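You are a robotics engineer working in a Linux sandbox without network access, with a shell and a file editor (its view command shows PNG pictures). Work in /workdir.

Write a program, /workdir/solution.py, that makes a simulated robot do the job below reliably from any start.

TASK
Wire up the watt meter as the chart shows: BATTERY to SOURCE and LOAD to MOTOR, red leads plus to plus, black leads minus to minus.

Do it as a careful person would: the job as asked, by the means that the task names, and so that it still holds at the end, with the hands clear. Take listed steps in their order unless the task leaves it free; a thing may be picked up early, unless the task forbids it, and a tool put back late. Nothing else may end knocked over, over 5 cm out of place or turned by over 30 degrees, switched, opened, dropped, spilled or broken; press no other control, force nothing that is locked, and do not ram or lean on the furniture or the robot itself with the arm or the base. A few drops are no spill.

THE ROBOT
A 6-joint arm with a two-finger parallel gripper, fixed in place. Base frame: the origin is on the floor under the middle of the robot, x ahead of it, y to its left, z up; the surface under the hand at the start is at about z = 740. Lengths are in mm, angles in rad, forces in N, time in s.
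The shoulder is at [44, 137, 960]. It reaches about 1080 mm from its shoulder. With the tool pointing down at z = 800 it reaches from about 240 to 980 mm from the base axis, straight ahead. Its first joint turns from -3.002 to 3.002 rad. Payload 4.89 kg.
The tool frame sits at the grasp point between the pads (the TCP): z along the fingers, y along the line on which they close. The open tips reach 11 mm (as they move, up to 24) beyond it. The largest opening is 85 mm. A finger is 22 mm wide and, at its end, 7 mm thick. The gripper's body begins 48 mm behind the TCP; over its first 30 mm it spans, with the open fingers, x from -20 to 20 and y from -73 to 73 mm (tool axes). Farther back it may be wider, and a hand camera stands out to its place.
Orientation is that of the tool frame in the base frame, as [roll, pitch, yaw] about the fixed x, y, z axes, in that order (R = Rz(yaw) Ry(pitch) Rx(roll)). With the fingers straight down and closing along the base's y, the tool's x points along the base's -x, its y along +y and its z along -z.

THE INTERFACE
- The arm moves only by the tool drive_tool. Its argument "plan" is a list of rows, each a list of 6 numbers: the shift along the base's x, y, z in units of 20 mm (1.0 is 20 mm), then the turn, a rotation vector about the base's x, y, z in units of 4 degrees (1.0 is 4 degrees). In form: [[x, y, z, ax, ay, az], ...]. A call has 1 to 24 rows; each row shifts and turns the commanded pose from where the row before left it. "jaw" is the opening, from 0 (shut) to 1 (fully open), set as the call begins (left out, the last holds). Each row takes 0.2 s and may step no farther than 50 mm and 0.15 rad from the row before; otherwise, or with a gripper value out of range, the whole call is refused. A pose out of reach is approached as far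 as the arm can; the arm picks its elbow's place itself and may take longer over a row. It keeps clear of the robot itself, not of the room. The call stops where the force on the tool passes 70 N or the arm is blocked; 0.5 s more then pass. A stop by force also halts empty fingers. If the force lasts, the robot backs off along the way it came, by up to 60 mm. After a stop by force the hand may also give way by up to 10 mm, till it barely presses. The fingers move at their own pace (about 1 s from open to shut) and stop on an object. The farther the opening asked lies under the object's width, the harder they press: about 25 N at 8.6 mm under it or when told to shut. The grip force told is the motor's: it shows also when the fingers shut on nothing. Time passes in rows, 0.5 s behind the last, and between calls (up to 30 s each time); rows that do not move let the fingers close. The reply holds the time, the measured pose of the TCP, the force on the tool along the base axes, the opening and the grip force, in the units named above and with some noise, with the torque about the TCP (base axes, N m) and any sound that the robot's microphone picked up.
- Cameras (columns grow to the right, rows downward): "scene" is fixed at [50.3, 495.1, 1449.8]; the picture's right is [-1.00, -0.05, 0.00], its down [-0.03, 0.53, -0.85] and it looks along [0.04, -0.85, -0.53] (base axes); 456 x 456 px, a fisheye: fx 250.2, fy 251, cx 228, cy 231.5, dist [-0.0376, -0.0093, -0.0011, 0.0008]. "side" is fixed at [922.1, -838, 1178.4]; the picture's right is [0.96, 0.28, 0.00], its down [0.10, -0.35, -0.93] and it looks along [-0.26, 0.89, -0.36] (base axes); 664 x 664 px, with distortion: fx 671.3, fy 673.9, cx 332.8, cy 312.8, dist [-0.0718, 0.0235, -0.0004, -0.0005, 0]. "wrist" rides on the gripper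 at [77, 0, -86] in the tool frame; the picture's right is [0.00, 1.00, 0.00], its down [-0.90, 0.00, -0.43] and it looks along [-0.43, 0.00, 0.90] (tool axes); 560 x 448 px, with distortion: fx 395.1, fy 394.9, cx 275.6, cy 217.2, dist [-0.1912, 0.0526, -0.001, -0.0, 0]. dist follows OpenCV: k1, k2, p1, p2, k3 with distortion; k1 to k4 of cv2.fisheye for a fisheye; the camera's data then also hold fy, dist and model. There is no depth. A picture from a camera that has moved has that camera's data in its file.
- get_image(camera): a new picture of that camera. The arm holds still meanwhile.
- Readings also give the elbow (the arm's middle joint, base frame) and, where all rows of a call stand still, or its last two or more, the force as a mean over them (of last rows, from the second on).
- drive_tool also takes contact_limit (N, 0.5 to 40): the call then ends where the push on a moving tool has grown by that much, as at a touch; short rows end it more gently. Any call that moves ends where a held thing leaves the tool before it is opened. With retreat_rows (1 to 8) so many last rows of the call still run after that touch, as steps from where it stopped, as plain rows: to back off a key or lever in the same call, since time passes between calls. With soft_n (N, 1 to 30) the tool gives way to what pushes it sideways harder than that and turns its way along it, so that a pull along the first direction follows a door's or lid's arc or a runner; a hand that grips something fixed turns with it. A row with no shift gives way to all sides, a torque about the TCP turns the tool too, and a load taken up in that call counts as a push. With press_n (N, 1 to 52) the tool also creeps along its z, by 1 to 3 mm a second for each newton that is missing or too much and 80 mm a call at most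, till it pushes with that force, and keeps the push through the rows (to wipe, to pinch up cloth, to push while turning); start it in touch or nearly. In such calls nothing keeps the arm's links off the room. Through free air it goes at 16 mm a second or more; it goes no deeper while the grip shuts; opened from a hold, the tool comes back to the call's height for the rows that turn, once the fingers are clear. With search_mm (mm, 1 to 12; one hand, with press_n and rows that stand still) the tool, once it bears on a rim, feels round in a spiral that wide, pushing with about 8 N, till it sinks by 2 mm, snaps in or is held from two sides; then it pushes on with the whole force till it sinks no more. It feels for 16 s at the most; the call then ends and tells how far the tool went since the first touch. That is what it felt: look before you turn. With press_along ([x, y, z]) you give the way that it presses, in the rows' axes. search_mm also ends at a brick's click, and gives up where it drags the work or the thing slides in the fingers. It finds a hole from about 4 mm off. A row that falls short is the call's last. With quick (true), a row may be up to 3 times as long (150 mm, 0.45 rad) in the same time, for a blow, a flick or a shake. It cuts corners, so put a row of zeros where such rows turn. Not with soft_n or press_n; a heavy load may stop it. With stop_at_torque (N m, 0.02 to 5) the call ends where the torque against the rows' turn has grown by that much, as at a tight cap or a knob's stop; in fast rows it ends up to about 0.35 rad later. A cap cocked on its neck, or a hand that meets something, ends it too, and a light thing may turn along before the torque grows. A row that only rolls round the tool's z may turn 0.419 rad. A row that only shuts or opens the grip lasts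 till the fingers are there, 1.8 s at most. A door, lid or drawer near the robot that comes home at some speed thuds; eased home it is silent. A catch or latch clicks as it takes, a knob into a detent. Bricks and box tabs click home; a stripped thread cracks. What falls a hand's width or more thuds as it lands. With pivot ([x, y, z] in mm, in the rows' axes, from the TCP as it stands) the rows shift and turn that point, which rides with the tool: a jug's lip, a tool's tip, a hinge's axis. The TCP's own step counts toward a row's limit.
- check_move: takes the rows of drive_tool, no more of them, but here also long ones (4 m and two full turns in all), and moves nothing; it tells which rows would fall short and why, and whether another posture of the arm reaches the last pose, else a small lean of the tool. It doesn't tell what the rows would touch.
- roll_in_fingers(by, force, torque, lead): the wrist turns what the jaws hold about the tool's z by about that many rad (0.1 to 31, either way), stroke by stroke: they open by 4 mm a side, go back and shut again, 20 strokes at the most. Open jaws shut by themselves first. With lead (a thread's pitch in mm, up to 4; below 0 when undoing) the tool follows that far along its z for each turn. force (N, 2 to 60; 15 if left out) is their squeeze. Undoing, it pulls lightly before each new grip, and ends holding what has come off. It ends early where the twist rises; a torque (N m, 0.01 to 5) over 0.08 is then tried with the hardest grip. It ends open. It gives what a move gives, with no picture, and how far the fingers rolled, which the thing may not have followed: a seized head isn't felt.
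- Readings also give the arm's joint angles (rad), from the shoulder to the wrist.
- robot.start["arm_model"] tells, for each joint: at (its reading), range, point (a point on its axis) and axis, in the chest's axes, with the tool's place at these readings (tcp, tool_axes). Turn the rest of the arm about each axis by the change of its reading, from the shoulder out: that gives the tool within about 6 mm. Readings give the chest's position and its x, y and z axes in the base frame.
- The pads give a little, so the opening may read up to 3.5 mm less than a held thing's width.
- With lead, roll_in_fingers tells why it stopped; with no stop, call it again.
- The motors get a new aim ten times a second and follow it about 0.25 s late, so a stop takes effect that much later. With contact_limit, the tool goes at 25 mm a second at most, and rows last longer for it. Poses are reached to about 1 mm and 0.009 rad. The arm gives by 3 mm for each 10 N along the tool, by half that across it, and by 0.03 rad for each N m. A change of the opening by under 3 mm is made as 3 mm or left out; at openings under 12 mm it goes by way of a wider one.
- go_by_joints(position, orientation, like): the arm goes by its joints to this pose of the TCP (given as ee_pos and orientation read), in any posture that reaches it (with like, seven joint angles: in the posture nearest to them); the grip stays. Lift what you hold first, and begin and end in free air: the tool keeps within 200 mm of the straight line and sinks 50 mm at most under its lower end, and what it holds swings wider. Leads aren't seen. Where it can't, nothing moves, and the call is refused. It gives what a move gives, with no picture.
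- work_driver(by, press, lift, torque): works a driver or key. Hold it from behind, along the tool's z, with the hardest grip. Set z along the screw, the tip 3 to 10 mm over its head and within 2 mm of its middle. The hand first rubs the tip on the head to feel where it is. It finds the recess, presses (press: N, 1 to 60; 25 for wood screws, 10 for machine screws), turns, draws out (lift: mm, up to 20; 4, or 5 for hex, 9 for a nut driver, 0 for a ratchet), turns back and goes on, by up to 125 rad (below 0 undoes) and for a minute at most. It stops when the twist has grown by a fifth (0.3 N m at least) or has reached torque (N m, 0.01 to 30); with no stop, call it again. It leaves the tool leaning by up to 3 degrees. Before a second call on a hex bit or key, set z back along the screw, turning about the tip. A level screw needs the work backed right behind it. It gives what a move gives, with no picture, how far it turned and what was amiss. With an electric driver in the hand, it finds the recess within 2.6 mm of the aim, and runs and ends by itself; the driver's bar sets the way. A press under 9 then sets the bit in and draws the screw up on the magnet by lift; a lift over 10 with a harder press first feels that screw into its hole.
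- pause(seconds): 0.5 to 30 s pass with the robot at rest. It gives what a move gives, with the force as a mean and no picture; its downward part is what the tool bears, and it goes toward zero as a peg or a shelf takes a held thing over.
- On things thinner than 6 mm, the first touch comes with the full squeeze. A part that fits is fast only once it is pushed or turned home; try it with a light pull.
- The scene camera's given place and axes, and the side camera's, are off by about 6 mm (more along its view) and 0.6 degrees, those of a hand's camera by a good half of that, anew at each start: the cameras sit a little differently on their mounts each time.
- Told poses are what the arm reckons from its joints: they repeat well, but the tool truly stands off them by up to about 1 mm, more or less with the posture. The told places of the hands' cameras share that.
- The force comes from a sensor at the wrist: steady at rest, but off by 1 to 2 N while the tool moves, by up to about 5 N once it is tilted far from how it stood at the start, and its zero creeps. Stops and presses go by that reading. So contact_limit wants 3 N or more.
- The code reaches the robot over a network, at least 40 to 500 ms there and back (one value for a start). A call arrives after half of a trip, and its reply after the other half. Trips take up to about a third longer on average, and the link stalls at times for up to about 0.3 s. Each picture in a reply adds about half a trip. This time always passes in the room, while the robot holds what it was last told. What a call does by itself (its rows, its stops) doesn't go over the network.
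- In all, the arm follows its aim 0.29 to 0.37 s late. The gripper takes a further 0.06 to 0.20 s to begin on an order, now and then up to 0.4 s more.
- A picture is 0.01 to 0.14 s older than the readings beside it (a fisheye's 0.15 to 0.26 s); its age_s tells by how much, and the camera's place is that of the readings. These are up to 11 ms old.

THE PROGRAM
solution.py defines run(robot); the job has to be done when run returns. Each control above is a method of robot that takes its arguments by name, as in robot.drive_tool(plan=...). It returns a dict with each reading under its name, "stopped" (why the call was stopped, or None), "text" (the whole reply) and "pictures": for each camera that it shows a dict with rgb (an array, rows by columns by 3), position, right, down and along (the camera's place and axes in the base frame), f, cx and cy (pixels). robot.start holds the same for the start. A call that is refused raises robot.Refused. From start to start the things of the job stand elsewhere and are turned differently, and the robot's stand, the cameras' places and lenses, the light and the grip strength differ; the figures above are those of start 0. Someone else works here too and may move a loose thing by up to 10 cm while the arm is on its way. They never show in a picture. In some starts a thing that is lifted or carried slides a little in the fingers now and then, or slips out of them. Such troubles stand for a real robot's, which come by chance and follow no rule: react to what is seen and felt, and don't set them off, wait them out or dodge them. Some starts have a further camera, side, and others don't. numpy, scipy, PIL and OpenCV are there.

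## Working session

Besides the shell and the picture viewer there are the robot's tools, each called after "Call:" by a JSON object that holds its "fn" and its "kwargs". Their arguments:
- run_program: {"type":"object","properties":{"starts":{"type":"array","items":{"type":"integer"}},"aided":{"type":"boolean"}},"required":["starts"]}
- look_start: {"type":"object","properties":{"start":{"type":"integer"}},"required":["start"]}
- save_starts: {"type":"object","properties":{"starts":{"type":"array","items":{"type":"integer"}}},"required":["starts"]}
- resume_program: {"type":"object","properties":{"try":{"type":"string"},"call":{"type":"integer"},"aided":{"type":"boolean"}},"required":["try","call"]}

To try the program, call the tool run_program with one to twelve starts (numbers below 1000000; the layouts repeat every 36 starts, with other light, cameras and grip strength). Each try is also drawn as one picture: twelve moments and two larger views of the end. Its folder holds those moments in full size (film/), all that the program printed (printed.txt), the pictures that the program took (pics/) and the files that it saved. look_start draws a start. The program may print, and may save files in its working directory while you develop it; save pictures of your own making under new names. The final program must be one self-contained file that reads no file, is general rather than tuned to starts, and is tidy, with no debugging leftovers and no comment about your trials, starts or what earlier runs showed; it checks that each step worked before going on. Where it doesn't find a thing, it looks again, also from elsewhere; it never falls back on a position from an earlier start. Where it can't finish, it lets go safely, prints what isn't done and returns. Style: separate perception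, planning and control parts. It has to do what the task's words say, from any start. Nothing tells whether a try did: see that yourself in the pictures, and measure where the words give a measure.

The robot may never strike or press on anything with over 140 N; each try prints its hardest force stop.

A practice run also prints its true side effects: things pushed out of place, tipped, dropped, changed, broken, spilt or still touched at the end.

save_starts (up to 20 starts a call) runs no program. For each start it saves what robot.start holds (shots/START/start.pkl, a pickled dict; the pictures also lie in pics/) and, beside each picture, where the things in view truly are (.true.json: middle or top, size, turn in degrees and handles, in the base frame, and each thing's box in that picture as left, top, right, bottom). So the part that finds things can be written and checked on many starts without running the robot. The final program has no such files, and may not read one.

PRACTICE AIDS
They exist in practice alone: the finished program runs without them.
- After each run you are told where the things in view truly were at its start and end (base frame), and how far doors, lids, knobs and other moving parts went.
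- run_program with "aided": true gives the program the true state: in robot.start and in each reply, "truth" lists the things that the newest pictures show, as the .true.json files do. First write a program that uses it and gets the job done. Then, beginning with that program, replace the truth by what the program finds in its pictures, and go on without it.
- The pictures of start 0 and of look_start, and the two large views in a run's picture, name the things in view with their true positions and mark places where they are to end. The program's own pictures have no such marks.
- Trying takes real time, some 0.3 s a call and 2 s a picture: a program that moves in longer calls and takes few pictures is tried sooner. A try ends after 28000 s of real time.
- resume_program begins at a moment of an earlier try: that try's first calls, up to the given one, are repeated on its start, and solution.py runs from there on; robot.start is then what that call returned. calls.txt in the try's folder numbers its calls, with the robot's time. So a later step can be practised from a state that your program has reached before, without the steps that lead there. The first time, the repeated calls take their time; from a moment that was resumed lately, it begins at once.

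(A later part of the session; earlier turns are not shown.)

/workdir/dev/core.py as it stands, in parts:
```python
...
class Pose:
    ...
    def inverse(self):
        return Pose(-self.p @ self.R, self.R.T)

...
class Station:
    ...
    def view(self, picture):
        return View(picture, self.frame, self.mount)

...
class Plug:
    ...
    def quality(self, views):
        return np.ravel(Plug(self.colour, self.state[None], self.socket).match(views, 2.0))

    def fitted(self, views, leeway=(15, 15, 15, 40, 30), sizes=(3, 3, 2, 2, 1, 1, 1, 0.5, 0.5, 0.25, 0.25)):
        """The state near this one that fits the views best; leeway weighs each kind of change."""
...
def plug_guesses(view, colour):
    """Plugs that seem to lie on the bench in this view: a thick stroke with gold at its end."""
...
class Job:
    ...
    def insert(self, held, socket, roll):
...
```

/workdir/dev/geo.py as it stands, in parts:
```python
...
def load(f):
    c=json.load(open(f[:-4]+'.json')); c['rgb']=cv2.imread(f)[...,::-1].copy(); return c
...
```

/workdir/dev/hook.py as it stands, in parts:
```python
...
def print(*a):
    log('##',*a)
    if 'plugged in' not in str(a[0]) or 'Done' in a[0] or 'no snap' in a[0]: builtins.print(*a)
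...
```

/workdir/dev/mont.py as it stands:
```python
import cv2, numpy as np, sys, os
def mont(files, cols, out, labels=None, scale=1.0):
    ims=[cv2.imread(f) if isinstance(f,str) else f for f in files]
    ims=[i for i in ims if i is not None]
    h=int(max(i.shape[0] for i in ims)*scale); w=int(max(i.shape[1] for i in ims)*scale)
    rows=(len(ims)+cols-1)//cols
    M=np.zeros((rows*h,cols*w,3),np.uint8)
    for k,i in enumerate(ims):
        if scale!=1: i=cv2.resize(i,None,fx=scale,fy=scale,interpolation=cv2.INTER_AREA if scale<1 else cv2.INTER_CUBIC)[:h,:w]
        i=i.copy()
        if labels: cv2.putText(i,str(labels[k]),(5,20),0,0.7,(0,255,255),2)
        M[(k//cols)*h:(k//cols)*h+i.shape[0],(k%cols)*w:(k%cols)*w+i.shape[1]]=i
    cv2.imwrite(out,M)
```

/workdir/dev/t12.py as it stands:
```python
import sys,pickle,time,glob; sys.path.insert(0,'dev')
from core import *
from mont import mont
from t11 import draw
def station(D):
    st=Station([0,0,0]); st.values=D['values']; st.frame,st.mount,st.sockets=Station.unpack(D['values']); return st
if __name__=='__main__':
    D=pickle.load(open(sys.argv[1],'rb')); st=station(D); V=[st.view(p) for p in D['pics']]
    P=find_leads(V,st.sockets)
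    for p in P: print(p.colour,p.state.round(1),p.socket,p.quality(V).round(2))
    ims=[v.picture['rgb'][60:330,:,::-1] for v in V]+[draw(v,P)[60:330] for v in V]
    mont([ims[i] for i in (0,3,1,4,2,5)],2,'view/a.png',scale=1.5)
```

View /workdir/view/a.png

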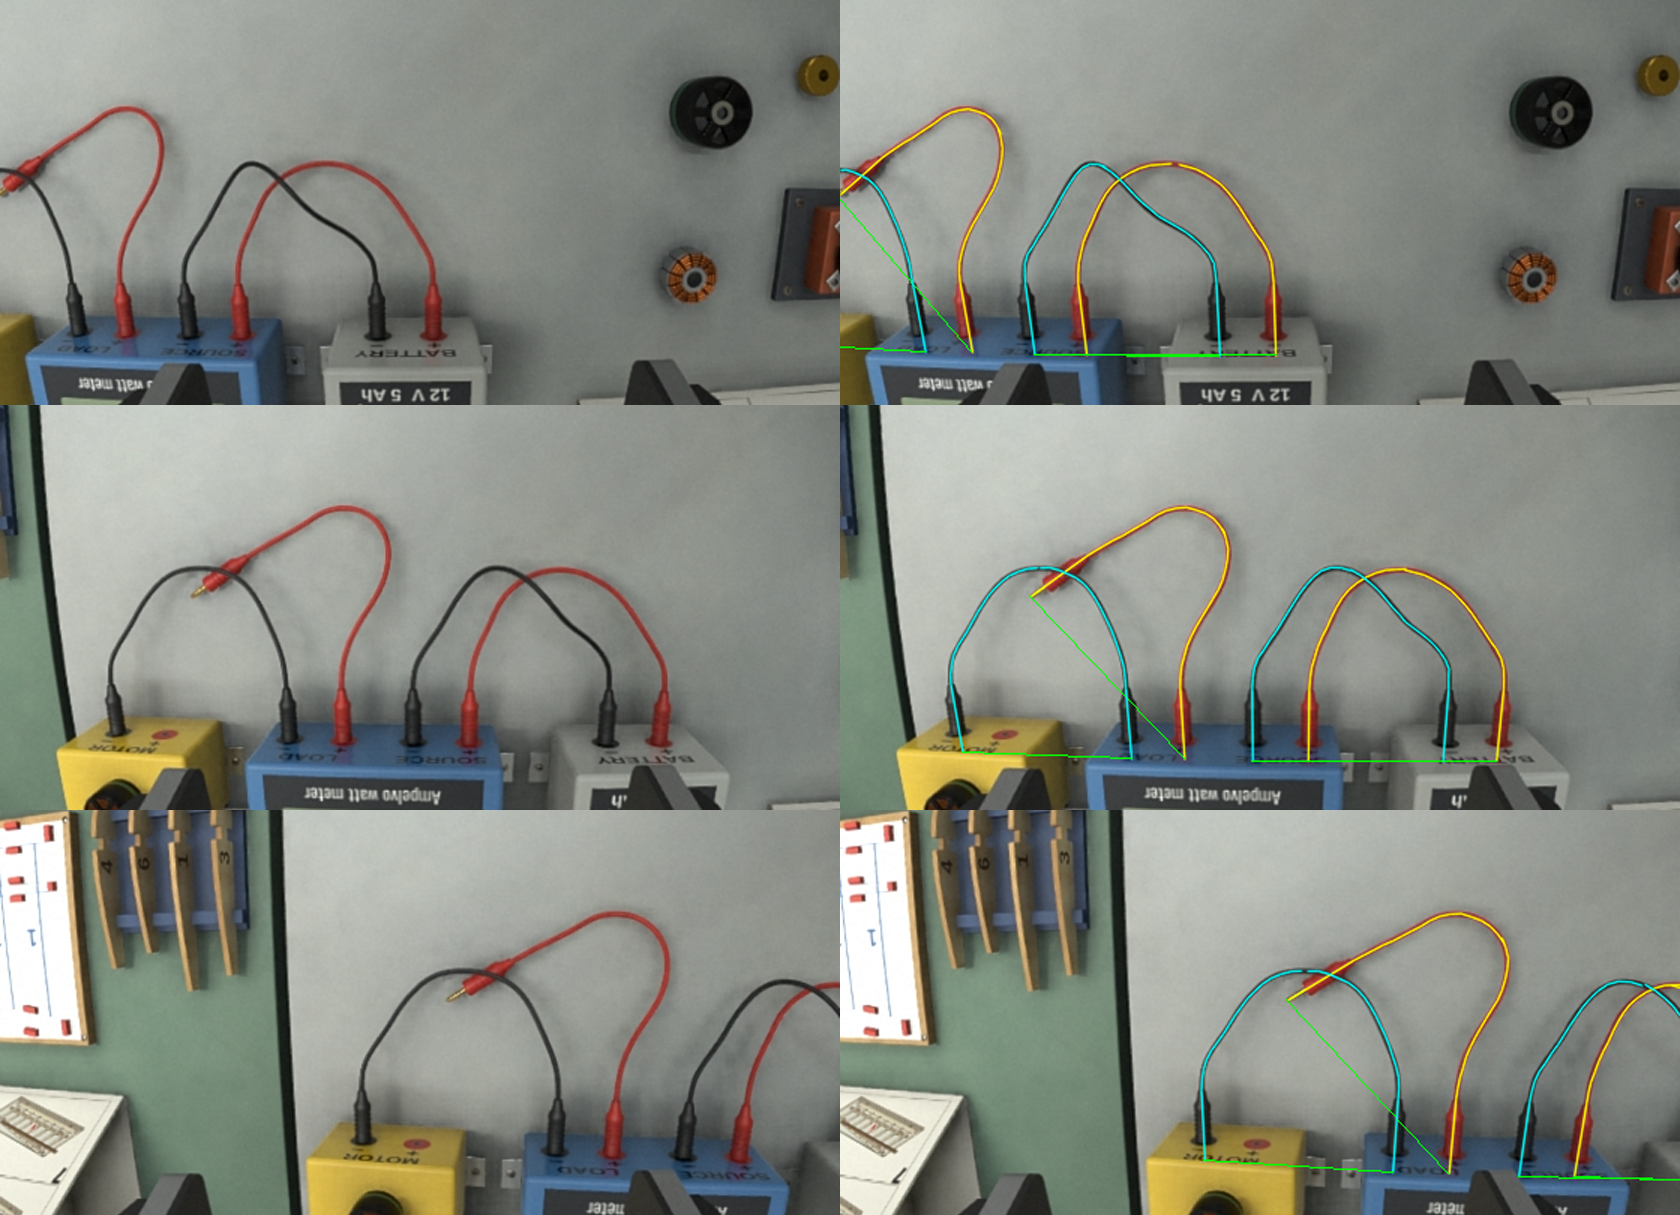

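```bash
cd /workdir && python3 dev/t12.py runs/011_start24/s03.pkl; cp view/a.png view/b.png;  python3 dev/t12.py runs/011_start0/s02.pkl; python3 - <<'E'
import cv2
a=cv2.imread('view/a.png');b=cv2.imread('view/b.png')
import numpy as np
cv2.imwrite('view/c.png',np.hstack([a[:,840:],b[:,840:]]))
E
```

```text
red [ 24.3 -15.8  38.    0.    0. ] LOAD + [1. 0.]
red [156.  -15.8  38.3   0.   -0.6] MOTOR + [1. 0.]
red [-202.7  -71.     5.8   14.5   -3.1] None [1.  0.9]
red [-142.6  -56.     5.2   13.9   -1.2] None [1.  0.9]
black [ -4.  -72.4   5.2  -3.4  -1.9] None [0.7 0.9]
black [101.4 -94.3   5.5   4.6  -5. ] None [0.7 0.9]
black [ 219.7 -130.1    5.5  -29.2   -1.9] None [0.6 0.8]
red [-62.  -15.5  38.5   0.   -0.6] SOURCE + [1. 0.]
red [ 38.4 -94.5   6.  -29.2  -1.2] None [1.  0.9]
red [-187.3  -86.6    6.5   53.2    0.6] None [1.  0.9]
red [  92.6 -124.6    5.8  -29.2   -0.6] None [1.  0.8]
black [162.7 -90.9   6.2  11.4  -1.2] None [0.7 0.9]
black [222.9 -77.5   7.   12.   -0.6] None [0.6 0.9]
black [ -34.7 -135.9    7.   -42.1    1.9] None [0.6 0.8]
```

View /workdir/view/c.png

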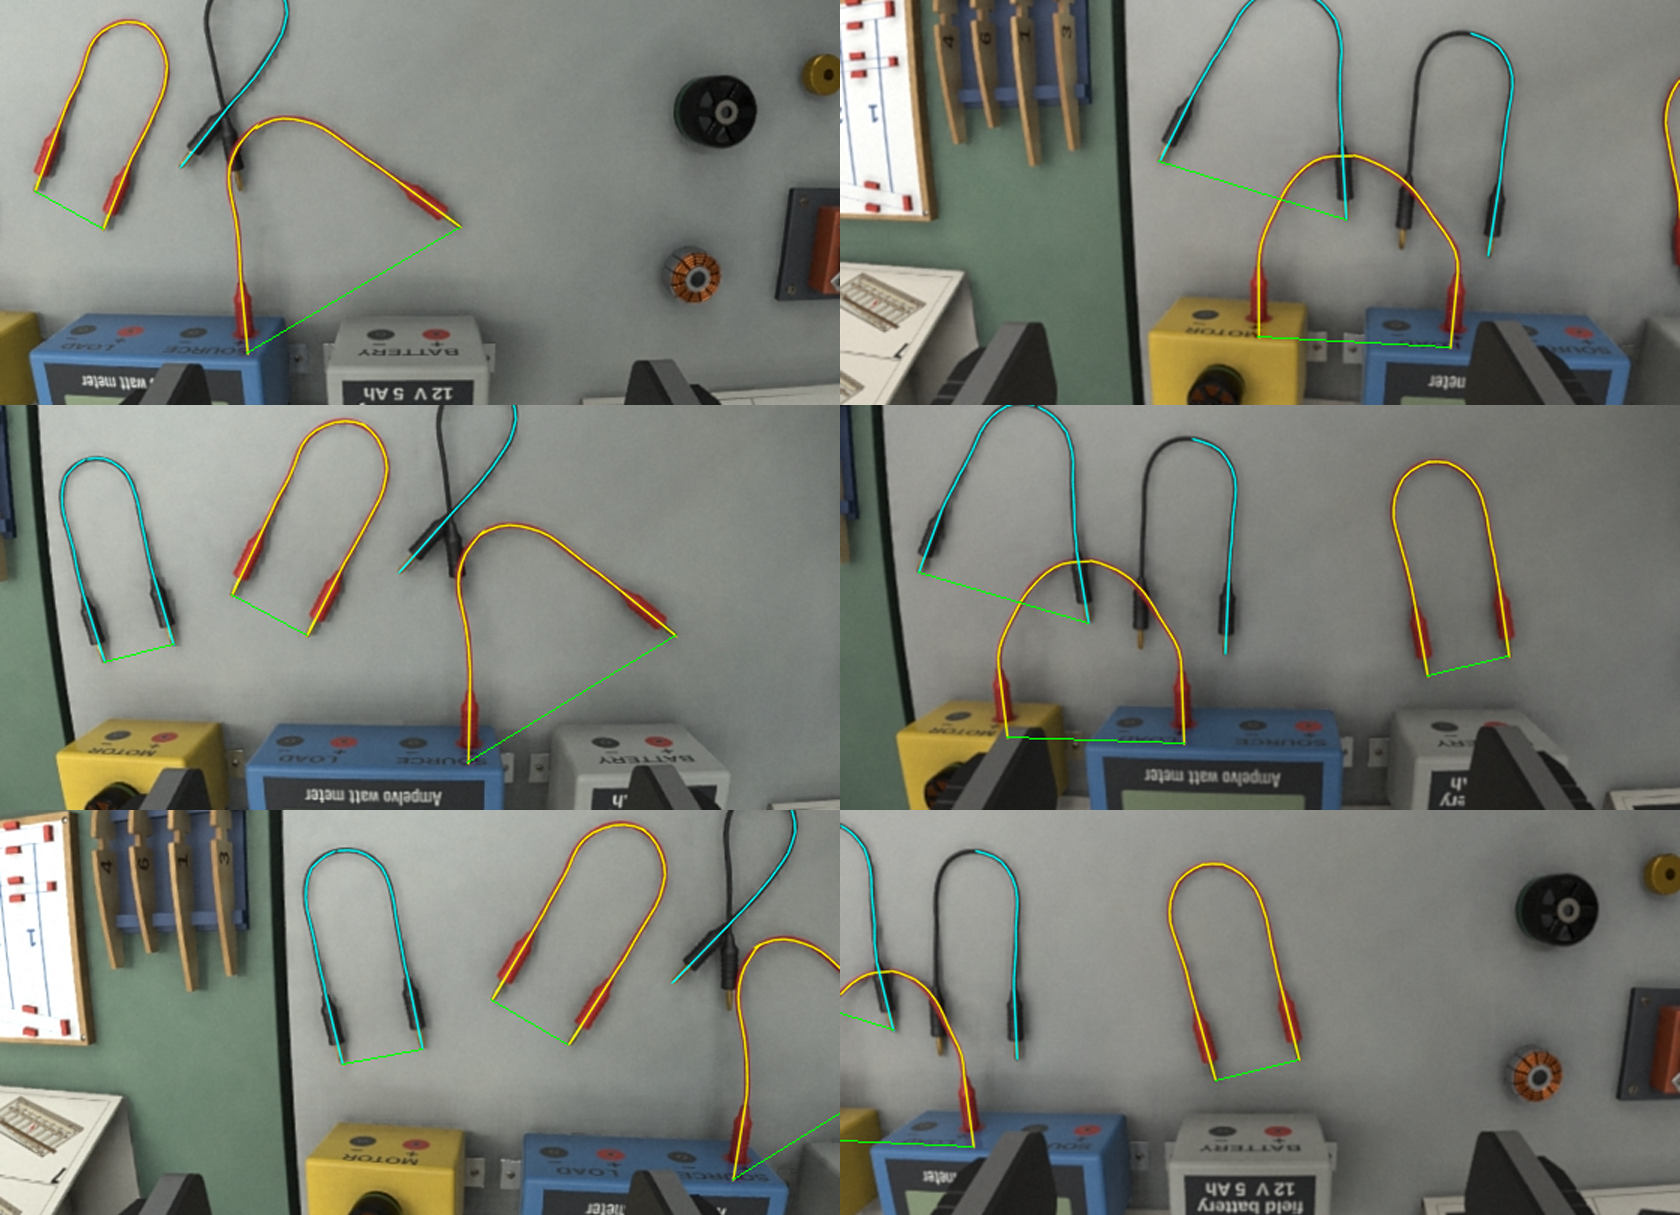

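```bash
cd /workdir && cat dev/t14.py; python3 dev/t14.py 011 2>&1 | cut -c1-200 | head -50; cat > dev/t15.py <<'E'
import sys,pickle; sys.path.insert(0,'dev')
from core import *
from t12 import station
np.set_printoptions(suppress=True,precision=2,linewidth=200)
def truth_plugs(D,st):
    out=[]
    for t in D['truth']:
        if 'plug' in t['name']: out.append((t['name'],st.frame.inverse@t['centre'],t))
    return out
if __name__=='__main__':
  for f in sys.argv[1:]:
    D=pickle.load(open(f,'rb')); st=station(D); V=[st.view(p) for p in D['pics']]
    for n,c,t in truth_plugs(D,st): print(n,c,t.get('turn'))
    for v in V:
        for g in plug_guesses(v,'black'):
            p=g.fitted(V); print('  guess',g.state,g.quality([v]),'->',p.state,p.quality(V))
        print()
E
python3 dev/t15.py runs/011_start24/s03.pkl runs/011_start0/s02.pkl
```

```text
import sys,pickle,time,glob; sys.path.insert(0,'dev')
from core import *
from t12 import station
np.set_printoptions(suppress=True,precision=1,linewidth=200)
for d in sys.argv[1:]:
  o=[]
  for f in sorted(glob.glob(d+'/h*.pkl')):
    D=pickle.load(open(f,'rb')); st=station(D); v=st.view(D['pic']); pose=Pose(*D['pose']); e=Plug(*D['exp']).seen_from(pose.inverse)
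    p=e.fitted([v],leeway=(6,6,1.5,4,20))
    TT=[t for t in D['truth'] if 'plug' in t['name']]
    T=np.array([st.frame.inverse@t['centre'] for t in TT]); i=np.linalg.norm(T-p.at(28),axis=1).argmin()
    o.append('%s e%.1f f%.1f T%d dz%.1f'%(p.colour[0],e.state[4],p.state[4],TT[i]['tilt']-90,p.at(28)[2]-T[i][2]))
  print(d[-7:],*o,sep=' | ')
011
red banana plug [-203.11  -66.83    5.97] None
red banana plug [-143.11  -51.84    5.97] None
black banana plug [ -3.11 -67.87   5.97] None
black banana plug [ 58.89 -70.89   5.97] None
red banana plug [ 24.9  -11.88  37.97] None
red banana plug [156.9  -10.91  37.97] None
black banana plug [101.88 -90.9    6.97] None
black banana plug [ 222.88 -125.92    5.97] None
  guess [ -3. -72.   6.  -4.   0.] [0.71 0.58] -> [ -4.03 -72.43   5.25  -3.38  -1.88] [0.71 0.87]
  guess [102. -96.   6.   4.   0.] [0.57 0.71] -> [101.38 -94.29   5.5    4.62  -5.  ] [0.66 0.88]
  guess [ 219. -132.    6.  -28.    0.] [0.53 0.72] -> [ 219.72 -130.12    5.5   -29.25   -1.88] [0.62 0.83]
  guess [ 57. -78.   6.  -4.   0.] [0.31 0.8 ] -> [ 57.91 -75.81   5.    -4.    -1.25] [0.37 0.89]

  guess [ -3. -72.   6.  -4.   0.] [0.65 0.56] -> [ -4.03 -72.43   5.25  -3.38  -1.88] [0.71 0.87]
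  guess [ 219. -132.    6.  -28.    0.] [0.48 0.84] -> [ 219.72 -130.12    5.5   -29.25   -1.88] [0.62 0.83]
  guess [102. -96.   6.   4.   0.] [0.54 0.55] -> [101.38 -94.29   5.5    4.62  -5.  ] [0.66 0.88]

  guess [ -6. -75.   6.  -4.   0.] [0.5  0.77] -> [ -4.06 -72.38   5.    -3.38  -1.25] [0.71 0.87]
  guess [ 99. -96.   6.   4.   0.] [0.39 0.82] -> [101.39 -94.33   5.25   4.62  -4.38] [0.66 0.88]

red banana plug [-190.5   -83.25    5.97] None
red banana plug [-60.28  -9.91  37.97] None
black banana plug [ -51.97 -120.23    6.97] None
black banana plug [ -29.36 -131.58    6.97] None
red banana plug [ 42.12 -89.97   5.97] None
red banana plug [  96.52 -120.46    5.97] None
black banana plug [163.75 -85.92   5.97] None
black banana plug [223.88 -72.58   5.97] None
  guess [ -33. -135.    6.  -44.    0.] [0.53 0.69] -> [ -34.58 -135.91    7.    -42.12    2.5 ] [0.58 0.74]

  guess [162. -90.   6.  12.   0.] [0.61 0.79] -> [162.7  -90.87   6.25  11.38  -1.25] [0.69 0.91]
  guess [222. -78.   6.  12.   0.] [0.54 0.6 ] -> [222.93 -77.55   7.    12.    -0.62] [0.64 0.87]
  guess [ -36. -135.    6.  -44.    0.] [0.41 0.59] -> [ -34.39 -135.86    6.5   -42.12    3.12] [0.58 0.73]
  guess [165. -99.   6.  12.   0.] [0.39 0.41] -> [162.74 -90.79   6.25  12.    -0.62] [0.68 0.91]
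  guess [ 291. -147.    6.  -20.    0.] [0.34 0.46] -> [ 294.31 -141.55    4.5   -15.62   -1.25] [0.3  0.43]
  guess [ -42. -141.    6.  -44.    0.] [0.28 0.42] -> [ -34.66 -135.92    7.    -42.12    1.88] [0.58 0.75]

  guess [162. -90.   6.  12.   0.] [0.67 0.73] -> [162.7  -90.87   6.25  11.38  -1.25] [0.69 0.91]
  guess [222. -78.   6.  12.   0.] [0.57 0.66] -> [222.93 -77.55   7.    12.    -0.62] [0.64 0.87]
  guess [ -36. -138.    6.  -44.    0.] [0.5  0.52] -> [ -34.62 -135.85    7.25  -42.75    1.88] [0.58 0.73]
  guess [ -54. -126.    6.    4.    0.] [0.32 0.8 ] -> [ -52.27 -125.63    7.5     7.75   -6.25] [0.31 0.63]
  guess [165. -99.   6.  12.   0.] [0.43 0.4 ] -> [162.74 -90.79   6.25  12.    -0.62] [0.68 0.91]
  guess [ 294. -141.    6.  -20.    0.] [0.26 0.33] -> [ 295.75 -140.57    2.5   -19.38   -5.  ] [0.32 0.44]
```

```bash
cd /workdir && python3 dev/t14.py runs/011_* runs/010_* 2>&1 | cut -c1-260; cat dev/x2.py; cat dev/t11.py; cat dev/lay.py
```

```text
_start0 | r e0.1 f0.7 T0 dz-0.4 | r e0.2 f1.5 T-1 dz-0.1 | b e-0.0 f1.9 T0 dz-1.2 | b e0.1 f2.0 T-1 dz-0.5 | r e0.3 f-0.3 T0 dz0.4 | b e0.3 f4.0 T4 dz0.3 | b e-0.0 f1.2 T1 dz-0.0 | r e0.1 f2.0 T0 dz0.3
start20 | b e0.1 f2.6 T0 dz-1.5 | b e0.0 f0.6 T0 dz-1.0 | r e0.2 f2.7 T0 dz0.7 | r e0.2 f4.6 T4 dz0.5 | r e0.2 f2.7 T0 dz-1.1 | r e-0.1 f-0.1 T0 dz0.0 | b e0.2 f2.0 T0 dz-1.5 | b e-0.0 f1.2 T0 dz-0.2
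start24 | r e0.1 f2.6 T0 dz-0.6 | r e0.0 f1.3 T0 dz0.0 | r e-0.2 f1.1 T0 dz-0.5 | r e0.1 f1.4 T-1 dz0.1 | b e0.1 f1.9 T0 dz-0.7 | b e0.3 f-3.5 T-5 dz-1.0 | b e-0.4 f0.8 T0 dz0.5 | b e-0.1 f1.2 T0 dz-0.5
start28 | r e0.2 f0.8 T0 dz0.3 | r e-0.0 f1.9 T0 dz0.3 | r e0.2 f-0.5 T-2 dz0.8 | b e-0.0 f1.2 T-1 dz-0.5 | b e-0.3 f3.4 T0 dz-1.1 | r e0.1 f0.1 T0 dz0.4 | b e-0.1 f-0.7 T-3 dz-1.4 | b e0.0 f0.6 T0 dz-0.0 | r e0.1 f2.6 T0 dz0.3 | r e0.0 f0.0 T-3 dz0.1
_start5 | b e-0.1 f1.8 T0 dz-0.3 | b e0.1 f0.1 T0 dz-1.0 | r e-0.1 f1.1 T0 dz0.3 | r e0.2 f0.8 T-1 dz-0.4 | r e0.1 f0.1 T-2 dz1.2 | r e-0.1 f0.6 T-2 dz0.4 | r e0.2 f-1.0 T-3 dz0.8 | r e-0.1 f0.6 T-2 dz1.4 | b e0.2 f1.4 T0 dz-0.9 | b e0.2 f1.4 T0 dz0.3 | r e0.3
import pickle
np.set_printoptions(suppress=True,precision=1,linewidth=220)
def run(robot):
    arm=Arm.__new__(Arm); arm.robot,arm.reading=robot,robot.start
    arm.frame=Station.unpack(np.array(VALUES))[0]
    P0=arm.pose; out=open('log.txt','w')
    print(P0.p,P0.R@Z*57.3,file=out)
    def trial(name,d=(0,0,0),dp=0,dh=0,null=0,**kw):
        tip=P0.p+[2.0,36.9,-20.5]; R=turn(Z,dh)@turn(X,dp)
        arm.go(Pose(tip+d+R@(P0.p-tip),R@P0.R),step=3); f0=arm.force
        arm.shift(14*Y,step=1.2,contact_limit=12); s=[]
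        for i in range(12):
            f=arm.force-f0; s.append('%.1f(%.0f %.0f %.0f)'%(arm.pose.p[1],*f))
            if arm.heard('snap') or -f[1]>34: break
            arm.shift(2*Y+null*f*(0.2,0,0.3),step=1.1,**kw)
        print(name,arm.heard('snap'),arm.pose.p,*s,file=out)
        arm.shift((P0.p[1]-arm.pose.p[1]-8)*Y,step=2); arm.go(P0,step=3)
    trial('null',null=1); trial('null p-2.5',dp=-2.5,null=1); trial('null p-4',dp=-4,null=1); trial('null p+4',dp=4,null=1);trial('null low',(0,0,-1.5),null=1); trial('null high',(0,0,2),null=1);trial('null p+2 low',(0,0,-1.5),dp=2,null=1); trial('null h+4',dh=4,null=1); trial('null h-4',dh=-4,null=1)
    # shove from behind
    arm.shift(14*Y,step=1.2); arm.set_jaws(20); print('open',arm.pose.p,file=out)
    P=arm.pose; arm.go(P.shifted([0,-36,0]),P.shifted([0,-36,-8]),step=6); arm.set_jaws(8); print('set',arm.pose.p,arm.opening,arm.force,file=out)
    for i in range(20):
        arm.shift(2*Y,step=1.1); print(arm.pose.p,arm.force,arm.opening,arm.heard('snap'),file=out)
        if arm.heard('snap') or arm.force[1]<-30: break
    arm.picture(); arm.shift(-10*Y,step=3); arm.set_jaws(20); arm.shift(60*Z)
import sys,pickle,time,glob; sys.path.insert(0,'dev')
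from core import *
from mont import mont
np.set_printoptions(suppress=True,precision=1,linewidth=200)
def draw(v,plugs):
    im=np.ascontiguousarray(v.picture['rgb'][...,::-1]); im=cv2.resize(im,None,fx=1,fy=1)
    for p in plugs:
        c=(0,255,255) if p.colour=='red' else (255,255,0)
        for q in (p.at([0,54]),p.cable):
            if q is not None: cv2.polylines(im,[(v.project(q)*16).astype(np.int32)],False,c,1,cv2.LINE_AA,4)
        if p.partner: cv2.line(im,*[tuple(v.project(x.tip).astype(int)) for x in (p,p.partner)],(0,255,0),1)
    return im
if __name__=='__main__':
  ims=[]
  for d in ['runs/008_start0']+sorted(glob.glob('runs/009*')):
    D=pickle.load(open(d+'/survey.pkl','rb')); st=pickle.load(open(d+'/st.pkl','rb'))
    V=[st.view(p) for p in D['pics']]; A=[]; t=time.time()
    for c in COLOURS:
        P=find_loose_plugs(V,c,4)
        for p in P: p.cable=trace_cable(V,p)
        pair_up(P); A+=P
    print(d[-7:],round(time.time()-t,1),np.array([(p.partner.cable[-1]-p.cable[-1])@unit(p.cable[-1]-p.cable[-2]) if p.partner else np.nan for p in A]),np.array([p.cable[:,2].max() for p in A]))
    ims.append(draw(V[1],A)[:290])
  mont(ims[:1]+ims[2:],3,'view/a.png')
import json, pickle, numpy as np, cv2, sys
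sys.path.insert(0,'dev')
from mont import mont
ims=[]
for i in range(36):
    s=pickle.load(open(f'shots/{i}/start.pkl','rb'))
    T=json.load(open(f'shots/{i}/pics/000_scene.true.json'))['things']
    lf=[t for t in T if t['name']=='leaflet']
    print(i,s['ee_pos'],s['orientation'],s['chest position'],list(s['pictures']),[ (t['centre'],t['yaw']) for t in lf], len([t for t in T if 'plug' in t['name']]), sorted(set(t['name'] for t in T if 'plug' not in t['name'] and 'lead' not in t['name']))[5:], s['pictures']['wrist']['f'], s['pictures']['wrist']['rgb'].shape)
    im=np.full((330,330,3),255,np.uint8)
    P=lambda p:(int(165-p[1]*0.3),int(330-(p[0]-150)*0.3))
    for t in T:
        c=(0,0,255) if 'red' in t['name'] else (0,0,0) if 'black' in t['name'] else (0,160,0)
        if 'plug' in t['name']:
            a=np.radians(t['yaw']+90); d=np.array([np.cos(a),np.sin(a),0])*26
            cv2.line(im,P(np.array(t['centre'])-d),P(np.array(t['centre'])+d),c,3)
        elif 'corners' in t:
            cv2.polylines(im,[np.array([P(p) for p in t['corners']])],True,c,1)
        else: cv2.circle(im,P(t['centre']),4,c,1)
    cv2.circle(im,P(s['ee_pos']),5,(255,0,0),-1)
    cv2.rectangle(im,(0,0),(329,329),(128,128,128),1)
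    cv2.putText(im,str(i),(5,20),0,0.7,(200,0,0),2)
    ims.append(im)
mont(ims,6,'view/lay.png')
```

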